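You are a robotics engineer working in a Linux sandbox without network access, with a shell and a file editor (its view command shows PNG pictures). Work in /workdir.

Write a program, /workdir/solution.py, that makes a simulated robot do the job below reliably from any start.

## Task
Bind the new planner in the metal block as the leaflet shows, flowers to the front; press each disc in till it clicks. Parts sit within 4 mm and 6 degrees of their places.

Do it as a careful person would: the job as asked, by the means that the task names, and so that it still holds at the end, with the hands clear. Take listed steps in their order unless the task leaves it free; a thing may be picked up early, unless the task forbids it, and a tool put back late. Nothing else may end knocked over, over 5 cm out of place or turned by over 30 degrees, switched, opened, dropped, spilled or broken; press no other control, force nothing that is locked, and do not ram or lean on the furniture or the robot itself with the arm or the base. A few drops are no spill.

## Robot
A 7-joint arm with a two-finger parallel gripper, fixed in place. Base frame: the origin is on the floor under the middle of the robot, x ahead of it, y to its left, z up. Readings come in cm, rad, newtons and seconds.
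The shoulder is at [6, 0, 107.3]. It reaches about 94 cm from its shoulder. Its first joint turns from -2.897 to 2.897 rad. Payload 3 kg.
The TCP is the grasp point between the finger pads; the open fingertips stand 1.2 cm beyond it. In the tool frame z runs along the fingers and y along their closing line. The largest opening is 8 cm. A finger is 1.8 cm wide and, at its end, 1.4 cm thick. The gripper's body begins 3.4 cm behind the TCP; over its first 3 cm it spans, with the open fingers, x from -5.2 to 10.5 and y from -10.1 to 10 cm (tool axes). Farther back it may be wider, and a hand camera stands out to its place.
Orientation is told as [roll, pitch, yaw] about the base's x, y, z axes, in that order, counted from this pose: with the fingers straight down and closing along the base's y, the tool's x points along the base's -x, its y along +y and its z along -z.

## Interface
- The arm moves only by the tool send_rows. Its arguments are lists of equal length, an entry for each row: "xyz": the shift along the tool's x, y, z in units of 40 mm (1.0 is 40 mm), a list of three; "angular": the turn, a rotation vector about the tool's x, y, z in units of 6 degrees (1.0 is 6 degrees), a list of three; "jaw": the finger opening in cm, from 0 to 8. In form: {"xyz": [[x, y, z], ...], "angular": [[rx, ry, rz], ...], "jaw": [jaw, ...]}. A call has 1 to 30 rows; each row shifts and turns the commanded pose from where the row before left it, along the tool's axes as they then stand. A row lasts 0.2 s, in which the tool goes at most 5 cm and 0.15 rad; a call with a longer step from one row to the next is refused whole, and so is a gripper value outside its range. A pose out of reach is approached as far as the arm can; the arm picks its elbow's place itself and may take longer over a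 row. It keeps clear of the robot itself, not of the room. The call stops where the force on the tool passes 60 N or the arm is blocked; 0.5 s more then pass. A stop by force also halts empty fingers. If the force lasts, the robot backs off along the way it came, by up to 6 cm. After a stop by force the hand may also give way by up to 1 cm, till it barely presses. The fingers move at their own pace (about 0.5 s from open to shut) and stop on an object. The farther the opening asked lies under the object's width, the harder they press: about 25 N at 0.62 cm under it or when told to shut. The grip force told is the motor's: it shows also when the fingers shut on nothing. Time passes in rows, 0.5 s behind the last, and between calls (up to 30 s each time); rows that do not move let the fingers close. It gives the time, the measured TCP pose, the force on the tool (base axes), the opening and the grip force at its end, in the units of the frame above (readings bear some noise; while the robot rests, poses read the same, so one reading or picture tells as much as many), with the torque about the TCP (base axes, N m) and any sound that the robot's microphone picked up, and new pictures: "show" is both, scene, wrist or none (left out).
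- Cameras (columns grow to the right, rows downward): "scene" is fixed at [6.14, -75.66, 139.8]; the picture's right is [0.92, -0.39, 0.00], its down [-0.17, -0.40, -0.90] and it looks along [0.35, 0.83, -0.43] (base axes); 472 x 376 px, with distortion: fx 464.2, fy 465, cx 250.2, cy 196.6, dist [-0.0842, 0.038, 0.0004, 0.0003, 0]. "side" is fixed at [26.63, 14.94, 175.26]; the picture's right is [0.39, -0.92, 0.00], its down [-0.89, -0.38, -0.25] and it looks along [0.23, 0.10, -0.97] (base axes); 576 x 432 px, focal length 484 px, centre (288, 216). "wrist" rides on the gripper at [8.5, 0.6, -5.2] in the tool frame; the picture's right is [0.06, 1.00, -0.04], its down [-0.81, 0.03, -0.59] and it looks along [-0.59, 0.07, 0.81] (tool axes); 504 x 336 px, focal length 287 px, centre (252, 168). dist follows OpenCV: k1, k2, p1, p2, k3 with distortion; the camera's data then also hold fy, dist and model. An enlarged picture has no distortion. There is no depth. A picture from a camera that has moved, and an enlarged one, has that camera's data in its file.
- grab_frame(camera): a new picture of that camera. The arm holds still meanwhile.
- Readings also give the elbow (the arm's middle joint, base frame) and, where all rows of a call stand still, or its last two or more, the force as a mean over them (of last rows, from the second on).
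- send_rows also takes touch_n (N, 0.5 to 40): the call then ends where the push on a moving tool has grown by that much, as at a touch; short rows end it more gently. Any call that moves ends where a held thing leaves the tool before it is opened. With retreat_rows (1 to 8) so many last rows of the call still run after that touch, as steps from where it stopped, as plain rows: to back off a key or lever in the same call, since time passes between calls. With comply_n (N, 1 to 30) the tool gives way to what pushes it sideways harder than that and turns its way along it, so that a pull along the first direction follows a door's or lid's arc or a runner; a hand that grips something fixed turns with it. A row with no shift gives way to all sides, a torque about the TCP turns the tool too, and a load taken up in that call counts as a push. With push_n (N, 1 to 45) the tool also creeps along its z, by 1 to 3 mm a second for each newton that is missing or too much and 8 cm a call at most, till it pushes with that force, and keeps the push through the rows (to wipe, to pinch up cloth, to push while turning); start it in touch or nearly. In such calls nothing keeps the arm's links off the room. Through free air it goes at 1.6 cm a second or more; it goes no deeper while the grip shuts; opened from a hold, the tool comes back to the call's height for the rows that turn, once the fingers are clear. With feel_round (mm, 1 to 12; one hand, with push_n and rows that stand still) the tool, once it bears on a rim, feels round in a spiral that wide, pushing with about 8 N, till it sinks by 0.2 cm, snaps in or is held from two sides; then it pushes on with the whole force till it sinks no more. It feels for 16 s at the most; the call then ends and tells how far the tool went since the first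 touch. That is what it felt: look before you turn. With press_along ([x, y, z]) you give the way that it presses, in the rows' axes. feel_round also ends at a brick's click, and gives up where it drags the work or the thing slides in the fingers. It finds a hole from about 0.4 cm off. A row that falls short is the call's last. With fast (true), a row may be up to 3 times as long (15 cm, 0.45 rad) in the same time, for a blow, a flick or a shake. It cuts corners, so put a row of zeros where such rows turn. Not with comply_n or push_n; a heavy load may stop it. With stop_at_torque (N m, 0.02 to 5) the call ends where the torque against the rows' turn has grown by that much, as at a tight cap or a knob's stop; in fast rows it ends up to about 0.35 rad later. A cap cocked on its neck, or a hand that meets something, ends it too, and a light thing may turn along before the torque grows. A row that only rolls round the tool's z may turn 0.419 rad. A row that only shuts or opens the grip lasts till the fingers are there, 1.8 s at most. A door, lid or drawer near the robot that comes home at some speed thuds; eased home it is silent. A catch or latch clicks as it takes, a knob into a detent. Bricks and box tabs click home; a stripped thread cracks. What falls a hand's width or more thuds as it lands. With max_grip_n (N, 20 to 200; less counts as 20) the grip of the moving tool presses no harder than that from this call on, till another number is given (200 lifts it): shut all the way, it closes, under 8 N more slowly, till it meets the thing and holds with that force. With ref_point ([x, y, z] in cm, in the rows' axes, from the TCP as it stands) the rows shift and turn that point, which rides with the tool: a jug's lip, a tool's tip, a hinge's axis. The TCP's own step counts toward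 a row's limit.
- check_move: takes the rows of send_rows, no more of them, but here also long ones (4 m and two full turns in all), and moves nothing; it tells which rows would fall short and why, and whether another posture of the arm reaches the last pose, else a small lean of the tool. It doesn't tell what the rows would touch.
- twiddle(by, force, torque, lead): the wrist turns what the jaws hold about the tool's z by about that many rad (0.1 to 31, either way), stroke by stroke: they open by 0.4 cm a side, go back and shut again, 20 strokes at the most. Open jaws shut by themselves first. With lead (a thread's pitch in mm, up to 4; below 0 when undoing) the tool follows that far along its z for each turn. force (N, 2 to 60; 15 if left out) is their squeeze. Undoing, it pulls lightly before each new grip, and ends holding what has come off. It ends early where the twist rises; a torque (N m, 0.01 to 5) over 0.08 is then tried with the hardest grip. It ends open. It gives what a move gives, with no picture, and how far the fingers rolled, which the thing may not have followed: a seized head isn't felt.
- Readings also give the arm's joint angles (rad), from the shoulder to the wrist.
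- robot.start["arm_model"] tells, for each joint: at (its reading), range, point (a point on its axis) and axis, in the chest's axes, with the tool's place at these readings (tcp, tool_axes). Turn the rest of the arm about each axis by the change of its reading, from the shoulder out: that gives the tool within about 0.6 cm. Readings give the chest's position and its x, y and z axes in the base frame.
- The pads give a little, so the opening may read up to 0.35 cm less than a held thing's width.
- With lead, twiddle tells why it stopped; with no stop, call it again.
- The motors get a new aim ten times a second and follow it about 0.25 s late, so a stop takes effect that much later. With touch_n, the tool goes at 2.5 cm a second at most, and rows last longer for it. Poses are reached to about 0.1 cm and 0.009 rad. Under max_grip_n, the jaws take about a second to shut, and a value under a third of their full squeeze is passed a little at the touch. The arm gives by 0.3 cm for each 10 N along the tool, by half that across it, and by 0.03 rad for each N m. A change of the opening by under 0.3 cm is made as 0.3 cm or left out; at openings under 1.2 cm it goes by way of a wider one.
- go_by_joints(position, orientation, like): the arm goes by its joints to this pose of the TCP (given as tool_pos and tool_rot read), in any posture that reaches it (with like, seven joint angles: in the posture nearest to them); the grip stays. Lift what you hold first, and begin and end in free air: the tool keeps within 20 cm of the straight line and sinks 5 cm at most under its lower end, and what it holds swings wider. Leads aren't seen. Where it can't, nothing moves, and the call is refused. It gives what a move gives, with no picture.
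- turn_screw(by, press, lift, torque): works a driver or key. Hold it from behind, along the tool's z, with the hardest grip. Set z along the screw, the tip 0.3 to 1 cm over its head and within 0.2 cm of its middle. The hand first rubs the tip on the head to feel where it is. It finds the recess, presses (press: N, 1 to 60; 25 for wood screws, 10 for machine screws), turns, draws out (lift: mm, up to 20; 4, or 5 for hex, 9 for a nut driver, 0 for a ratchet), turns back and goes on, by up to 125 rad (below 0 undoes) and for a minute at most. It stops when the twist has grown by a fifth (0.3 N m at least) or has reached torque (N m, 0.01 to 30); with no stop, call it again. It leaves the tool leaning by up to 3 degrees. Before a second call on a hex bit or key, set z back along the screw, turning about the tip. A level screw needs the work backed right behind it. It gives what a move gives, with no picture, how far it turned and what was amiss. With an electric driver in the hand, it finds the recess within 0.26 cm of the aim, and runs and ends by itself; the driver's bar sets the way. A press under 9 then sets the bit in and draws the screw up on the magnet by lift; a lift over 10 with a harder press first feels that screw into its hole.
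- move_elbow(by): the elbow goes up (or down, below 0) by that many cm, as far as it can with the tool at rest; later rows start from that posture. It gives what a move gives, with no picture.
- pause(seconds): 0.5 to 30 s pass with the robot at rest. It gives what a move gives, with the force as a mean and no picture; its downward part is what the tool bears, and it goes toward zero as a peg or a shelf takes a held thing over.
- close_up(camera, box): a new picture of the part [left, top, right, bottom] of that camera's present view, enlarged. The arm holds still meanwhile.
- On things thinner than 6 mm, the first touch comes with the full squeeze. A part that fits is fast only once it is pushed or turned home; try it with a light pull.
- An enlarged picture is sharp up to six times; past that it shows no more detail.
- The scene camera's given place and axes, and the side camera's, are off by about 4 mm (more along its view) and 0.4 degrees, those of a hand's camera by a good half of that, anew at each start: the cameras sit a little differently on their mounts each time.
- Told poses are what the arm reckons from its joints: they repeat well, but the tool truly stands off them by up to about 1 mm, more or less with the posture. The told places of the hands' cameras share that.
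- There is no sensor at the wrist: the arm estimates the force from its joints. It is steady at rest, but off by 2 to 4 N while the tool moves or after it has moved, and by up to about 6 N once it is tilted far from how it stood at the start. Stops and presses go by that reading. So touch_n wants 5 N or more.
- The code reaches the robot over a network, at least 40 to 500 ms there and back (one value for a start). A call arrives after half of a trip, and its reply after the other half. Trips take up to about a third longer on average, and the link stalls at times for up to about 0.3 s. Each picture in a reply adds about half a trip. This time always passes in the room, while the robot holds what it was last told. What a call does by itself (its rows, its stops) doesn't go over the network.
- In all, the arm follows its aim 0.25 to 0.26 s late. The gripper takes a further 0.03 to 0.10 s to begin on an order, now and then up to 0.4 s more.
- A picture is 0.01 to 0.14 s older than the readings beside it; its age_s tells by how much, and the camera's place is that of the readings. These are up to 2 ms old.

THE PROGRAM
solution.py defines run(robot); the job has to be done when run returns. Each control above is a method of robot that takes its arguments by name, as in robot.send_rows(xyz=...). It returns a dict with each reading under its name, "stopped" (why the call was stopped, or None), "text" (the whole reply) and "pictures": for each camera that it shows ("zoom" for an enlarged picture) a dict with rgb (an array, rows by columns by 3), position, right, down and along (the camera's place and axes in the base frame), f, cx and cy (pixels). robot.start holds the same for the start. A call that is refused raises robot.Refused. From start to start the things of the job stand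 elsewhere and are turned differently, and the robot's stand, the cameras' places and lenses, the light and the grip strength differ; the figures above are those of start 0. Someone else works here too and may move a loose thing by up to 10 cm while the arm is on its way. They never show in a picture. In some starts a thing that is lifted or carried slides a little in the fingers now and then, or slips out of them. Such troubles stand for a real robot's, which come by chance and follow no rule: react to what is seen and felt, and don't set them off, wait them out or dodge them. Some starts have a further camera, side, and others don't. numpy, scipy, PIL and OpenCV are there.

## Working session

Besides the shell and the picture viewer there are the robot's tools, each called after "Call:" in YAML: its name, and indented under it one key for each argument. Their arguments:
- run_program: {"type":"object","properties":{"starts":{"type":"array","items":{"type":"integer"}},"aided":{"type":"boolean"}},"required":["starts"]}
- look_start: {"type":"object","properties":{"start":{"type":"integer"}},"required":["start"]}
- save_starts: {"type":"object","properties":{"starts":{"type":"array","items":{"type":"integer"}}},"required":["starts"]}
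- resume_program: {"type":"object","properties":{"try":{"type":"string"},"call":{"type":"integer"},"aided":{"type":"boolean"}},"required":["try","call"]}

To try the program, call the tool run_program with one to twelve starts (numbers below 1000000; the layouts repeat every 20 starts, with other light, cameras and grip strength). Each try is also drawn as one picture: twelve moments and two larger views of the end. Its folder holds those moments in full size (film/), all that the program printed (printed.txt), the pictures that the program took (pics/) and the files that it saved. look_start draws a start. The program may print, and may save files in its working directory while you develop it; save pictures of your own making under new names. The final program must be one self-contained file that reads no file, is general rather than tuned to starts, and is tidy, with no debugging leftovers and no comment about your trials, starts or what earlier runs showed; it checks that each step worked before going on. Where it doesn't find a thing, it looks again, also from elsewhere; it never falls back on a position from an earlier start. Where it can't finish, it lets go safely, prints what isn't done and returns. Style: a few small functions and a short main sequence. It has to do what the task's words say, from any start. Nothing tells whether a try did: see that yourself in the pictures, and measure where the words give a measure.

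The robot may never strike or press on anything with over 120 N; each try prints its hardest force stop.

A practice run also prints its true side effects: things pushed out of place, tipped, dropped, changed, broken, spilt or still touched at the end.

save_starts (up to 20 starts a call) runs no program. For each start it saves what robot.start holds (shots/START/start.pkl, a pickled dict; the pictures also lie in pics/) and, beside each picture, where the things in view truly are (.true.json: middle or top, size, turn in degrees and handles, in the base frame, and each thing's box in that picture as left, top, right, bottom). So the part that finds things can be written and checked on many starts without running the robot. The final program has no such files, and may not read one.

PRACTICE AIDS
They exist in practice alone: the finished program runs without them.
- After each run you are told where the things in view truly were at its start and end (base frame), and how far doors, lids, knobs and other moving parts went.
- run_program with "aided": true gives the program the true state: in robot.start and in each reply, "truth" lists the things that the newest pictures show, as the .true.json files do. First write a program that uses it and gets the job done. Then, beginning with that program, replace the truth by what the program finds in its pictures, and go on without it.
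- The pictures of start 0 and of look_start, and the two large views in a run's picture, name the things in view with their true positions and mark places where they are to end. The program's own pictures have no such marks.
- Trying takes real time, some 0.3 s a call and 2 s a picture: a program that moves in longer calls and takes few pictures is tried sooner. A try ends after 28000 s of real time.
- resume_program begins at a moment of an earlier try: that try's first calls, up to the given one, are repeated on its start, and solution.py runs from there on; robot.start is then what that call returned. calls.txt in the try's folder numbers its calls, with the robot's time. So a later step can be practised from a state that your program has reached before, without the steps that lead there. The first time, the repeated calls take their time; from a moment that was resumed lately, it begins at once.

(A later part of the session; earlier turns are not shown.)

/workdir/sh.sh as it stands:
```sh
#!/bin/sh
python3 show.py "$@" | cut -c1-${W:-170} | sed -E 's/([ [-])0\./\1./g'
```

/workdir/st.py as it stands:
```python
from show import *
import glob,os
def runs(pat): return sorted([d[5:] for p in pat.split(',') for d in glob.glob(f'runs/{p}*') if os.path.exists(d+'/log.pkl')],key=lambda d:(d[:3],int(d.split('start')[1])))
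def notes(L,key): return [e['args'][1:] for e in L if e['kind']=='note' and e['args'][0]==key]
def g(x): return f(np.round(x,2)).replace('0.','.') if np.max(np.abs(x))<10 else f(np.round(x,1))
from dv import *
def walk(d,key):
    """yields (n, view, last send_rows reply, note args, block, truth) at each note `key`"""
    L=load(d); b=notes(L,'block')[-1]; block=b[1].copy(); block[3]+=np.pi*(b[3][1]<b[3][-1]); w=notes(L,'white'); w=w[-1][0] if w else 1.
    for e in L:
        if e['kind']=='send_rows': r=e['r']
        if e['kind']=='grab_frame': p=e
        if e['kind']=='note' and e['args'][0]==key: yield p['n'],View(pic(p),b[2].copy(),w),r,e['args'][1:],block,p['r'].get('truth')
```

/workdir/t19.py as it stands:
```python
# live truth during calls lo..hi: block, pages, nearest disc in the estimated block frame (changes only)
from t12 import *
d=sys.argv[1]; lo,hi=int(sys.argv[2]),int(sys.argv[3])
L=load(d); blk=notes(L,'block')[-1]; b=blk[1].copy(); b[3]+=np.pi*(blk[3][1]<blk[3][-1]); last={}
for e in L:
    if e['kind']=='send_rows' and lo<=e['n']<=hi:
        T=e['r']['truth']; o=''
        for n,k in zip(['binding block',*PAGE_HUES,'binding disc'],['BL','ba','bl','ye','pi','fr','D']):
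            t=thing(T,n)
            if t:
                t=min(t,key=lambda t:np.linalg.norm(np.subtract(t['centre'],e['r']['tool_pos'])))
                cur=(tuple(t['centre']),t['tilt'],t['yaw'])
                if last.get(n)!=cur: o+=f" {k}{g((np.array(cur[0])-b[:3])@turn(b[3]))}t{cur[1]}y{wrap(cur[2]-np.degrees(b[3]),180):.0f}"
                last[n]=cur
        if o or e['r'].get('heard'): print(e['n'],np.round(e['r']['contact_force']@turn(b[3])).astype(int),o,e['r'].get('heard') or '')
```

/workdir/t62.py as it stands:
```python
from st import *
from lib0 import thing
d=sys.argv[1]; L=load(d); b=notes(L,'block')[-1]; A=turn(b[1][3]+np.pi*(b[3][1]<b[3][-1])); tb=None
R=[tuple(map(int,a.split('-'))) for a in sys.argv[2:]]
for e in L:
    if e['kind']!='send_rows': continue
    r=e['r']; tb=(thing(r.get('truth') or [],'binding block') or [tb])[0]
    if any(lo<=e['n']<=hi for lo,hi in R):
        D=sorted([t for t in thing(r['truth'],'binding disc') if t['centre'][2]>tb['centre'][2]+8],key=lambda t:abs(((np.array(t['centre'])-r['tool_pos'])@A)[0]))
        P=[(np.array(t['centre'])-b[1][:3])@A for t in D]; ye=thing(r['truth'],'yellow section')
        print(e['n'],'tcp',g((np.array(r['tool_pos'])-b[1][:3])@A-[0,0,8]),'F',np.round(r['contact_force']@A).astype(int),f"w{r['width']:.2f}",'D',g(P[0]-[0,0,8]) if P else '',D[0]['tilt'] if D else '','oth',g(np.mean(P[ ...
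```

```bash
cd /workdir && python3 ev.py 059 | tail -40
```

```text
059_start157  yeLEFT@126(t+2.5 z+4) piLEFT@181(t+2.6 z+4)
059_start259  pi-slide@148(t+2)[-. -1.7]t0 piLEFT@150(t+5.4 z+17)
059_start278  ba-slide@50(t+8)[-.1 -.4]t0 MOVE@196 page r[0.2 0.3] go-slide@278(t+4)[-. -.7] re-slide@432(t+4)[.1 -.4] re-slide@433(t+8)[-. -.7] reLEFT@437(t+10.7 z+16) snap, pop@465 pop@466 re-slide@466(t+12)[.1 1.8] thud@471 thud, thud@473 pop@577 MOVE@610 bindin[0.4 0.4] MOVE@625 bindin[0.3 0.4] MOVE@640 bindin[-0.4 -0.5] MOVE@660 bindin[-0.4 -0.4] MOVE@781 bindin[1.7 1.8] MOVE@810 bindin[0.7 0.8] MOVE@826 bindin[2.1 2.] MOVE@856 bindin[1.9 2.1]
059_start333  go-slide@273(t+15)[. .4] go-slide@338(t+17)[-. .4] re-slide@372(t+19)[-.1 .4]
059_start334  pop@257 pop@387 pop@487
```

```bash
cd /workdir && python3 t58.py 059_start278 full | tail -120; cat runs/059_start278/printed.txt | tail -40
```

```text
059_start278
 226: y.14 b.17 <snap> L25
 256: y.07/-.00 b-.64 <snap> L28
 290: y.29/-.00 b.07 L27 y.29/-.00 b.05 <snap> L42
 326: y.29/-.00 b.08 L27 y.29/-.00 b.07 L40 y.29/-.03 b.07 L46 y.29/-.05 b.10 L45 y.15/-.03 b.09 <snap> L45
 381: y.07/.00 b.00 <snap> L24
 411: STOP@437  the held thing left the tool; the commanded pose is  <snap, pop> <pop> STOP@466  the force on the tool passed its limit at 71 N (the  y-.07/-.20 b1.85 <thud> | tips <thud, thud> y-.42/-.14 L41 | tips y.28/-.25 L42 | tips y.43/-.17 L44 | tips y-.42/-.07 L44 | tips y-.43/-.09 L42 | tips y-.43/-.11 L41 | tips y-.07/.17 L44 | tips y-.99/-.11 L43 | tips y.43/-.43 <pop> L46 | tips y-.07/.03 L43 | tips y-.08/-.03 L44 | tips y-.08/.04 L40 | tips y-.00/-.03 L43 | tips y-.29/.10 L43 | tips y.00/.05 | tips y.00/.03 L45 | tips y.07/.02 L44 | tips y.14/-.11 L41 | tips y-.49/-.09 L43 | tips y-.43/.16 L42 | tips y.35/.03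 | tips y.07/-.15 L44 | tips y-.51/-.09 L41 | tips y.41/-.06 | tips y.35/-.18 L43 | tips y.56/.02 | tips y.35/.09 L45 | tips y-.08/-.39 L45 | tips y-.07/-.33 | tips y-.07/-.33
A red disc: it slipped from the fingers.
Stopped: a disc did not click in. Not done: red disc, red disc.
```

```bash
cd /workdir && ./sh.sh 059_start278 425 480 | cut -c1-220; grep -n "^def \|^class \|    def " p2.py
```

```text
426 pre disc 1.
427 settled [.016 -.017 .073] .001
434 check block 1. [-.046 -.105 .] .001
437   > 718.0 [35.84, 44.01, 95.5] [.002, -.004, 2.377] F [.6, -.3, 1.1] w .0 ['stopped in row 1: the held thing left the tool; the commanded pose is now the measure
443 holder 1. [54.121 16.983 76.648 5.338 . 1.056]
443 vivid 2.213
443 vivid 2.054
443 vivid 11.733
447 rolled .714 .17 [56.123 14.504 77.598 5.338 . 1.056]
451 pre disc .929
455 settled [-.03 .005 .001] .001
462 check block 1. [-.067 -.096 .] .001
465   > 759.5 [35.86, 44.33, 96.11] [-.016, .0, 2.379] F [-2.2, -2.0, 39.5] w .39 ['heard: snap, pop']
466   > 760.6 [36.01, 44.49, 95.82] [-.019, -.002, 2.381] F [1.7, -.4, .1] w .45 ['heard: pop', 'stopped in row 1: the force on the tool passed its limit at 71 N (th
469 settled [-.027 .02 -.152] .001
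470   > 764.7 [35.76, 44.09, 94.37] [-.021, -.002, 2.381] F [-.1, -1.0, 3.5] w .45 ["stopped in row 4: the force on the tool changed by as much as was asked; the comm
470 touch True [.034 .055 2.743]
471   > 765.8 [35.72, 43.99, 94.38] [-.021, -.002, 2.381] F [.3, -.4, 2.6] w .92 ['heard: thud']
472 fingertips
473   > 768.3 [35.78, 44.11, 94.8] [-.005, .003, 2.381] F [-.1, -.3, 1.3] w .0 ['heard: thud, thud']
15:class Mishap(Exception):
19:class Trouble(Exception):
23:def azimuth(point):
27:def radius(point):
31:def twist(point, yaw):
36:def easier(point, yaw):
41:def hand_axes(attitude):
46:def stance(point, yaw, at, pitch):
61:class Arm:
64:    def __init__(self, robot):
74:    def listen(self, reply):
80:    def read(self, reply):
90:    def send(self, stances, **options):
102:    def go(self, point, yaw, at=(0, 0, 0), pitch=0.0, step=4.5, **options):
115:    def rise(self):
119:    def untwist(self):
128:    def travel(self, point, yaw, at=(0, 0, 0), pitch=0.0):
136:    def settle(self, point, yaw, at):
151:    def grip(self, *openings, **options):
155:    def check_hold(self, narrowest, widest):
161:    def pinch(self):
168:    def release(self, *openings):
172:    def put_back(self):
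182:    def look(self):
186:    def view(self, point, yaw, at=(0, 0, 0), pitch=0.0):
191:    def view_past_load(self, *where):
198:class Bench:
201:    def __init__(self, arm):
209:    def across(self):
213:    def along_holder(self):
218:    def guesses(self, what, last, spot, least, nearest=42):
234:    def circle_block(self, pose):
244:    def measure_block(self):
266:    def spot_rack(self, view):
275:    def find_pages(self, name):
288:    def moved(self, pose):
292:    def check_block(self, yaw):
311:    def find_seat(self, content):
329:    def find_flat_disc(self):
337:    def crowding(self, point, yaw):
352:def straddle(arm, top, yaw, at):
358:def slide_rack(arm, bench, page, distance):
372:def reach_page(arm, bench, name):
386:def face_page(arm, size, rough):
397:def take_page(arm, bench, name):
421:def insert_page(arm, bench, slot, foot, placed):
440:def page_is_seated(arm, bench, name, slot):
454:def bind_page(arm, bench, name, slot):
472:def take_by_rim(arm, bench):
492:def tip_up(arm, bench, middle):
507:def return_to_holder(arm, bench, middle):
520:def reach_disc(arm, bench, colour):
540:def take_disc(arm, bench, colour):
564:def push(arm, force):
576:def press(arm, point, yaw, at, force):
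586:def insert_disc(arm, bench, notch, middle):
609:def centre_disc(arm, middle):
619:def secure_discs(arm, bench):
637:def bind_disc(arm, bench, colour, notch):
651:def run(robot):
```

```bash
cd /workdir && sed -n 1,14p p2.py && sed -n 515,690p p2.py
```

```text
# ---------------------------------------------------------------- the arm

SHOULDER = np.array([6.0, 0.0, 107.3])
ARM_LENGTH = 71.5                         # from the shoulder to the wrist, nearly stretched
TOOL_AXES = np.diag([-1.0, 1.0, -1.0])    # in the hand's forward, left and up
FINGERTIPS = -1.2 * UP                    # from the TCP
HAND = np.r_[grid(0, [-10, -7, -4, 4, 7, 10]), grid([-10, -6], 0)]   # its body and camera, seen from above
LOAD = grid([-9.7, 9.7], [-0.3, 0.3], [-12, 0.7])   # the corners of what it may hold
OPEN = 8.0
MOUNT_SLACK = [0.25, 0.25, 0.35, 0.005, 0.005, 0.005]   # how far the camera's told place and axes may be off


        if not arm.go(point + 0.5 * UP, yaw, middle, UPRIGHT_PITCH, step=0.1, touch_n=6):
            return arm.release(5.6)
    raise Mishap("it did not enter the holder")


def reach_disc(arm, bench, colour):
    """The seat of a disc of this colour. If the holder has none, a fallen one is stood back in it."""
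    for _ in range(3):
        arm.rise()
        arm.jaw = OPEN
        with suppress(Trouble):
            return bench.find_seat(colour)
        middle = take_by_rim(arm, bench)
        tip_up(arm, bench, middle)
        return_to_holder(arm, bench, middle)
    raise Mishap("it did not stay in the holder")


# ---------------------------------------------------------------- discs

DISC_GRIP = 0.15 * UP                     # a disc's top, from the TCP
PRESSES = ((0, 28), (0, 42), (0, 46), (0.12, 46), (-0.12, 46),   # cm aside and newtons, in turn
           (0.3, 46), (-0.3, 46), (0.5, 46), (-0.5, 46), (0, 50))


def take_disc(arm, bench, colour):
    """Lifts a disc of this colour out of the holder. Returns its middle in the hand."""
    seat = reach_disc(arm, bench, colour)
    yaw = seat[YAW] + np.pi / 2
    face = arm.view(seat, easier(seat, seat[YAW]), (4, 0, -14))
    share, disc = fit([(face, DISC_FLANKS)], seat, [0.2, 0.2, 0, 0, 0, 0], (5, 3, 2))
    rolled = np.clip((disc - seat)[:3] @ heading(yaw), -0.3, 0.3) * (share > 0.5)
    note("rolled", share, rolled, disc)  #D
    top = place(seat, [0, rolled, DISC / 2])
    arm.jaw = 1.7
    arm.travel(top, yaw, -6 * UP)
    sight = silhouette(arm.look(), bench.holder, HOLDER)
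    share, _ = fit([sight], bench.holder, [0.2, 0.2, 0.1, 0.01, 0, 0], (3, 2))
    note("pre disc", share)  #D
    if share < 0.4:
        raise Mishap("the holder was not where it had been seen")
    straddle(arm, top, yaw, DISC_GRIP)
    arm.settle(top, yaw, DISC_GRIP)
    arm.pinch()
    middle = (top - DISC / 2 * bench.scale * UP - arm.tcp) @ arm.axes * [1, 0, 1]
    arm.go(arm.tcp + 3 * UP, yaw, step=1)
    return middle


def push(arm, force):
    """One short push straight down, and nearly off again. Returns how far the hand sank.
    The arm gives upward and outward, so the stroke slants inward."""
    give = (0.01 + 0.0008 * radius(arm.tcp)) * UP + 0.015 * heading(azimuth(arm.tcp))
    start, missing = arm.tcp, force - np.clip(arm.reply["contact_force"][Z], 0, force)
    arm.send([(start - part / 3 * missing * give, arm.axes) for part in (1, 2, 3)])
    end, load = arm.tcp, np.clip(arm.reply["contact_force"][Z], 0, missing)
    note("load", arm.reply["contact_force"][Z], start[Z] - end[Z])  #D
    arm.send([(end + 0.3 * part * load * give, arm.axes) for part in (1, 2, 3)])
    return start[Z] - end[Z]


def press(arm, point, yaw, at, force):
    """Sets the hand's point `at` down there, and pushes unless it has clicked. Returns how far the push sank."""
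    snaps = arm.snaps
    arm.go(point + 2.6 * UP, yaw, at, step=1)
    arm.settle(point + 2.6 * UP, yaw, at)
    touched = arm.go(point - 0.9 * UP, yaw, at, step=0.15, touch_n=8)
    note("touch", arm.snaps > snaps, arm.tcp + arm.axes @ at - point)  #D
    return push(arm, force) if touched and arm.snaps == snaps else 0.0


def insert_disc(arm, bench, notch, middle):
    """Presses the held disc into its notch, harder and harder, till it clicks. Past the grip's own force
    the push grows only in small steps, lest the disc slide far up and jam in the fingers."""
    bench.check_block(bench.across())
    home, yaw = shifted(bench.block, [notch, 0, SPINE + DISC_RISE]), bench.across()
    arm.travel(place(home, [0, 0, 4]), yaw, middle)
    snaps, limit, slid = arm.snaps, arm.reply["grasp_force"], False
    for aside, force in PRESSES:
        point, limit = place(home, [0, aside, 0]), limit + (0 if slid else 5)
        sunk = press(arm, point, yaw, middle, min(force, limit))
        if arm.snaps > snaps:
            break
        if sunk > 0.15:
            middle, limit, slid = middle + sunk * UP, min(force, limit) - 5, True
    if arm.snaps == snaps and not slid:
        raise Mishap("it did not click in")
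    if abs(aside) > 0.2:                      # the pages lean: draw them upright
        arm.go(arm.tcp + home[:3] - point, yaw, step=0.1)
    arm.release(1.0)
    arm.go(place(home, [0, 0, 4]), yaw, FINGERTIPS, step=1)
    bench.filled.append(notch)


def centre_disc(arm, middle):
    """Rolls a loose disc slowly to this place, with one of the open fingers and then the other."""
    yaw, play = easier(middle, middle[YAW]), (OPEN / middle[SCALE] - DISC) / 2
    arm.jaw = OPEN
    arm.travel(place(middle, [0, 0, 3]), yaw, FINGERTIPS)
    for aside in (0, play, -play, 0):
        arm.go(place(middle, [0, aside, -0.4]), yaw, FINGERTIPS, step=0.15, touch_n=9)
    arm.rise()


def secure_discs(arm, bench):
    """Presses with the shut fingertips on the last disc if it has not clicked in, or on each in turn if one
    was heard to come loose."""
    suspects = bench.filled[::-1] if arm.pops else bench.filled[-1:]
    for aside, notch in product((None, 0, 0.25, -0.25, 0), suspects):
        if arm.snaps - arm.pops >= len(bench.filled):
            break
        note("fingertips")  #D
        if aside is not None:
            centre_disc(arm, shifted(bench.block, [notch, aside, SPINE + DISC_RISE]))
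        top = place(bench.block, [notch, 0, SPINE + DISC_RISE + DISC / 2])
        arm.grip(0)
        arm.travel(top + 3 * UP, bench.across(), FINGERTIPS)
        press(arm, top, bench.across(), FINGERTIPS, 45)
    if arm.snaps - arm.pops < len(bench.filled):
        raise Trouble("a disc did not click in")


def bind_disc(arm, bench, colour, notch):
    for _ in range(6):
        try:
            if notch not in bench.filled:
                insert_disc(arm, bench, notch, take_disc(arm, bench, colour))
            return secure_discs(arm, bench)
        except Mishap as mishap:
            print(f"A {colour} disc: {mishap}.")
            arm.put_back()
    raise Trouble(f"a {colour} disc is not in its notch")


# ---------------------------------------------------------------- the job

def run(robot):
    arm = Arm(robot)
    bench = Bench(arm)
    left = [*PAGE_HUES, *(f"{colour} disc" for colour, _ in DISCS)]
    try:
        bench.measure_block()
        for name, slot in zip(PAGE_HUES, SLOTS):
            note("PAGE", name)  #D
            bind_page(arm, bench, name, slot)
            del left[0]
        for colour, notch in DISCS:
            note("DISC", colour, notch)  #D
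            bind_disc(arm, bench, colour, notch)
            del left[0]
    except (Trouble, robot.Refused) as trouble:
        print(f"Stopped: {trouble}. Not done: {', '.join(left)}.")
        arm.put_back()
    arm.rise()
    arm.jaw = arm.jaw and OPEN  #D
    arm.view(bench.block, bench.across(), (8, 0, -28), 0.6)  #D
```

```bash
cd /workdir && python3 t62.py 059_start278 434-438 460-476 | cut -c1-220; python3 t19.py 059_start278 436 440 | cut -c1-250
```

```text
435 tcp [0. 0. 15.7] F [ 0 -1  1] w0.34 D [-0.1 0. 12.6] 3 oth [.03] ye ('[.02]', 0) 
436 tcp [.02 -.06 7.72] F [ 0 -1  1] w0.34 D [-.02 -.06 4.45] 3 oth [.03] ye ('[.02]', 0) 
437 tcp [.01 -.08 7.45] F [ 0 -1  1] w0.00 D [-.02 -.2 1.25] 4 oth [.01] ye ('[.02]', 0) 
438 tcp [0. -0.1 15.7] F [-1 -1 -1] w0.00 D [-.02 -.2 1.25] 4 oth [.01] ye ('[.02]', 0) 
460 tcp [-7.4 -35.2 15.7] F [ 0 -1  0] w0.39 D [-7.5 -35.2 13.4] 3 oth [-.02] ye ('[.02]', 0) 
461 tcp [-1.5 -5. 15.8] F [ 0 -1  0] w0.39 D [-1.5 -5. 13.5] 3 oth [-.02] ye ('[.02]', 0) 
463 tcp [-0. 0. 15.7] F [-1  0  0] w0.39 D [-0. -0.1 13.4] 4 oth [-.02] ye ('[.02]', 0) 
464 tcp [.1 .05 7.99] F [-1  0  6] w0.39 D [.05 .01 5.75] 4 oth [-.36] ye ('[-.13]', 2) 
465 tcp [.26 .13 8.06] F [-3  0 40] w0.39 D [.19 .01 5.85] 5 oth [-.31] ye ('[-.13]', 2) snap, pop
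466 tcp [.48 .13 7.77] F [ 1 -2  0] w0.45 D [.41 .07 7.35] 9 oth [-.14] ye ('[-.2]', 2) pop
467 tcp [.07 .01 6.67] F [ 0 -1  2] w0.45 D [.05 -.13 6.25] 9 oth [-.18] ye ('[-.2]', 2) 
468 tcp [-.05 .09 6.33] F [ 0 -1  4] w0.45 D [-.09 .02 5.85] 9 oth [-.19] ye ('[-.2]', 2) 
469 tcp [-.03 .04 6.33] F [-2  0  7] w0.45 D [-.03 -.48 1.35] 9 oth [-.15] ye ('[-.2]', 2) 
470 tcp [.02 .03 6.32] F [-1 -1  4] w0.45 D [.04 -.41 1.35] 9 oth [-.13] ye ('[-.13]', 2) 
471 tcp [-.08 -.01 6.33] F [0 0 3] w0.92 D [.04 -.41 1.35] 9 oth [-.14] ye ('[-.13]', 2) thud
472 tcp [.05 .03 6.75] F [0 0 1] w0.92 D [.04 -.41 1.35] 9 oth [-.14] ye ('[-.13]', 2) 
473 tcp [.05 .03 6.75] F [0 0 1] w0.00 D [.04 -.41 1.35] 9 oth [-.14] ye ('[-.13]', 2) thud, thud
474 tcp [-0. -0. 15.8] F [-1  0  0] w0.00 D [.04 -.41 1.35] 9 oth [-.14] ye ('[-.13]', 2) 
475 tcp [0.1 0. 15.7] F [-1  0  0] w0.00 D [.04 -.41 1.35] 9 oth [-.14] ye ('[-.13]', 2) 
476 tcp [.04 -.02 7.91] F [-1 -1  2] w0.00 D [.04 -.41 1.35] 9 oth [-.14] ye ('[-.13]', 2) 
436 [ 0 -1  1]  BL[.05 .01 -2.65]t0y-0 ba[-.04 1.71 1.85]t1y-0 bl[-.07 .86 2.25]t0y-0 ye[-.09 .02 2.25]t0y-0 pi[.03 -.84 2.25]t0y1 fr[.01 -1.68 1.85]t1y-0 D[-0. -0.1 12.4]t3y-0 
437 [ 0 -1  1]  D[-.02 -.2 9.25]t4y-0 
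439 [-1  1 -1]  D[-7.5 -35.2 -2.5]t4y79 
```

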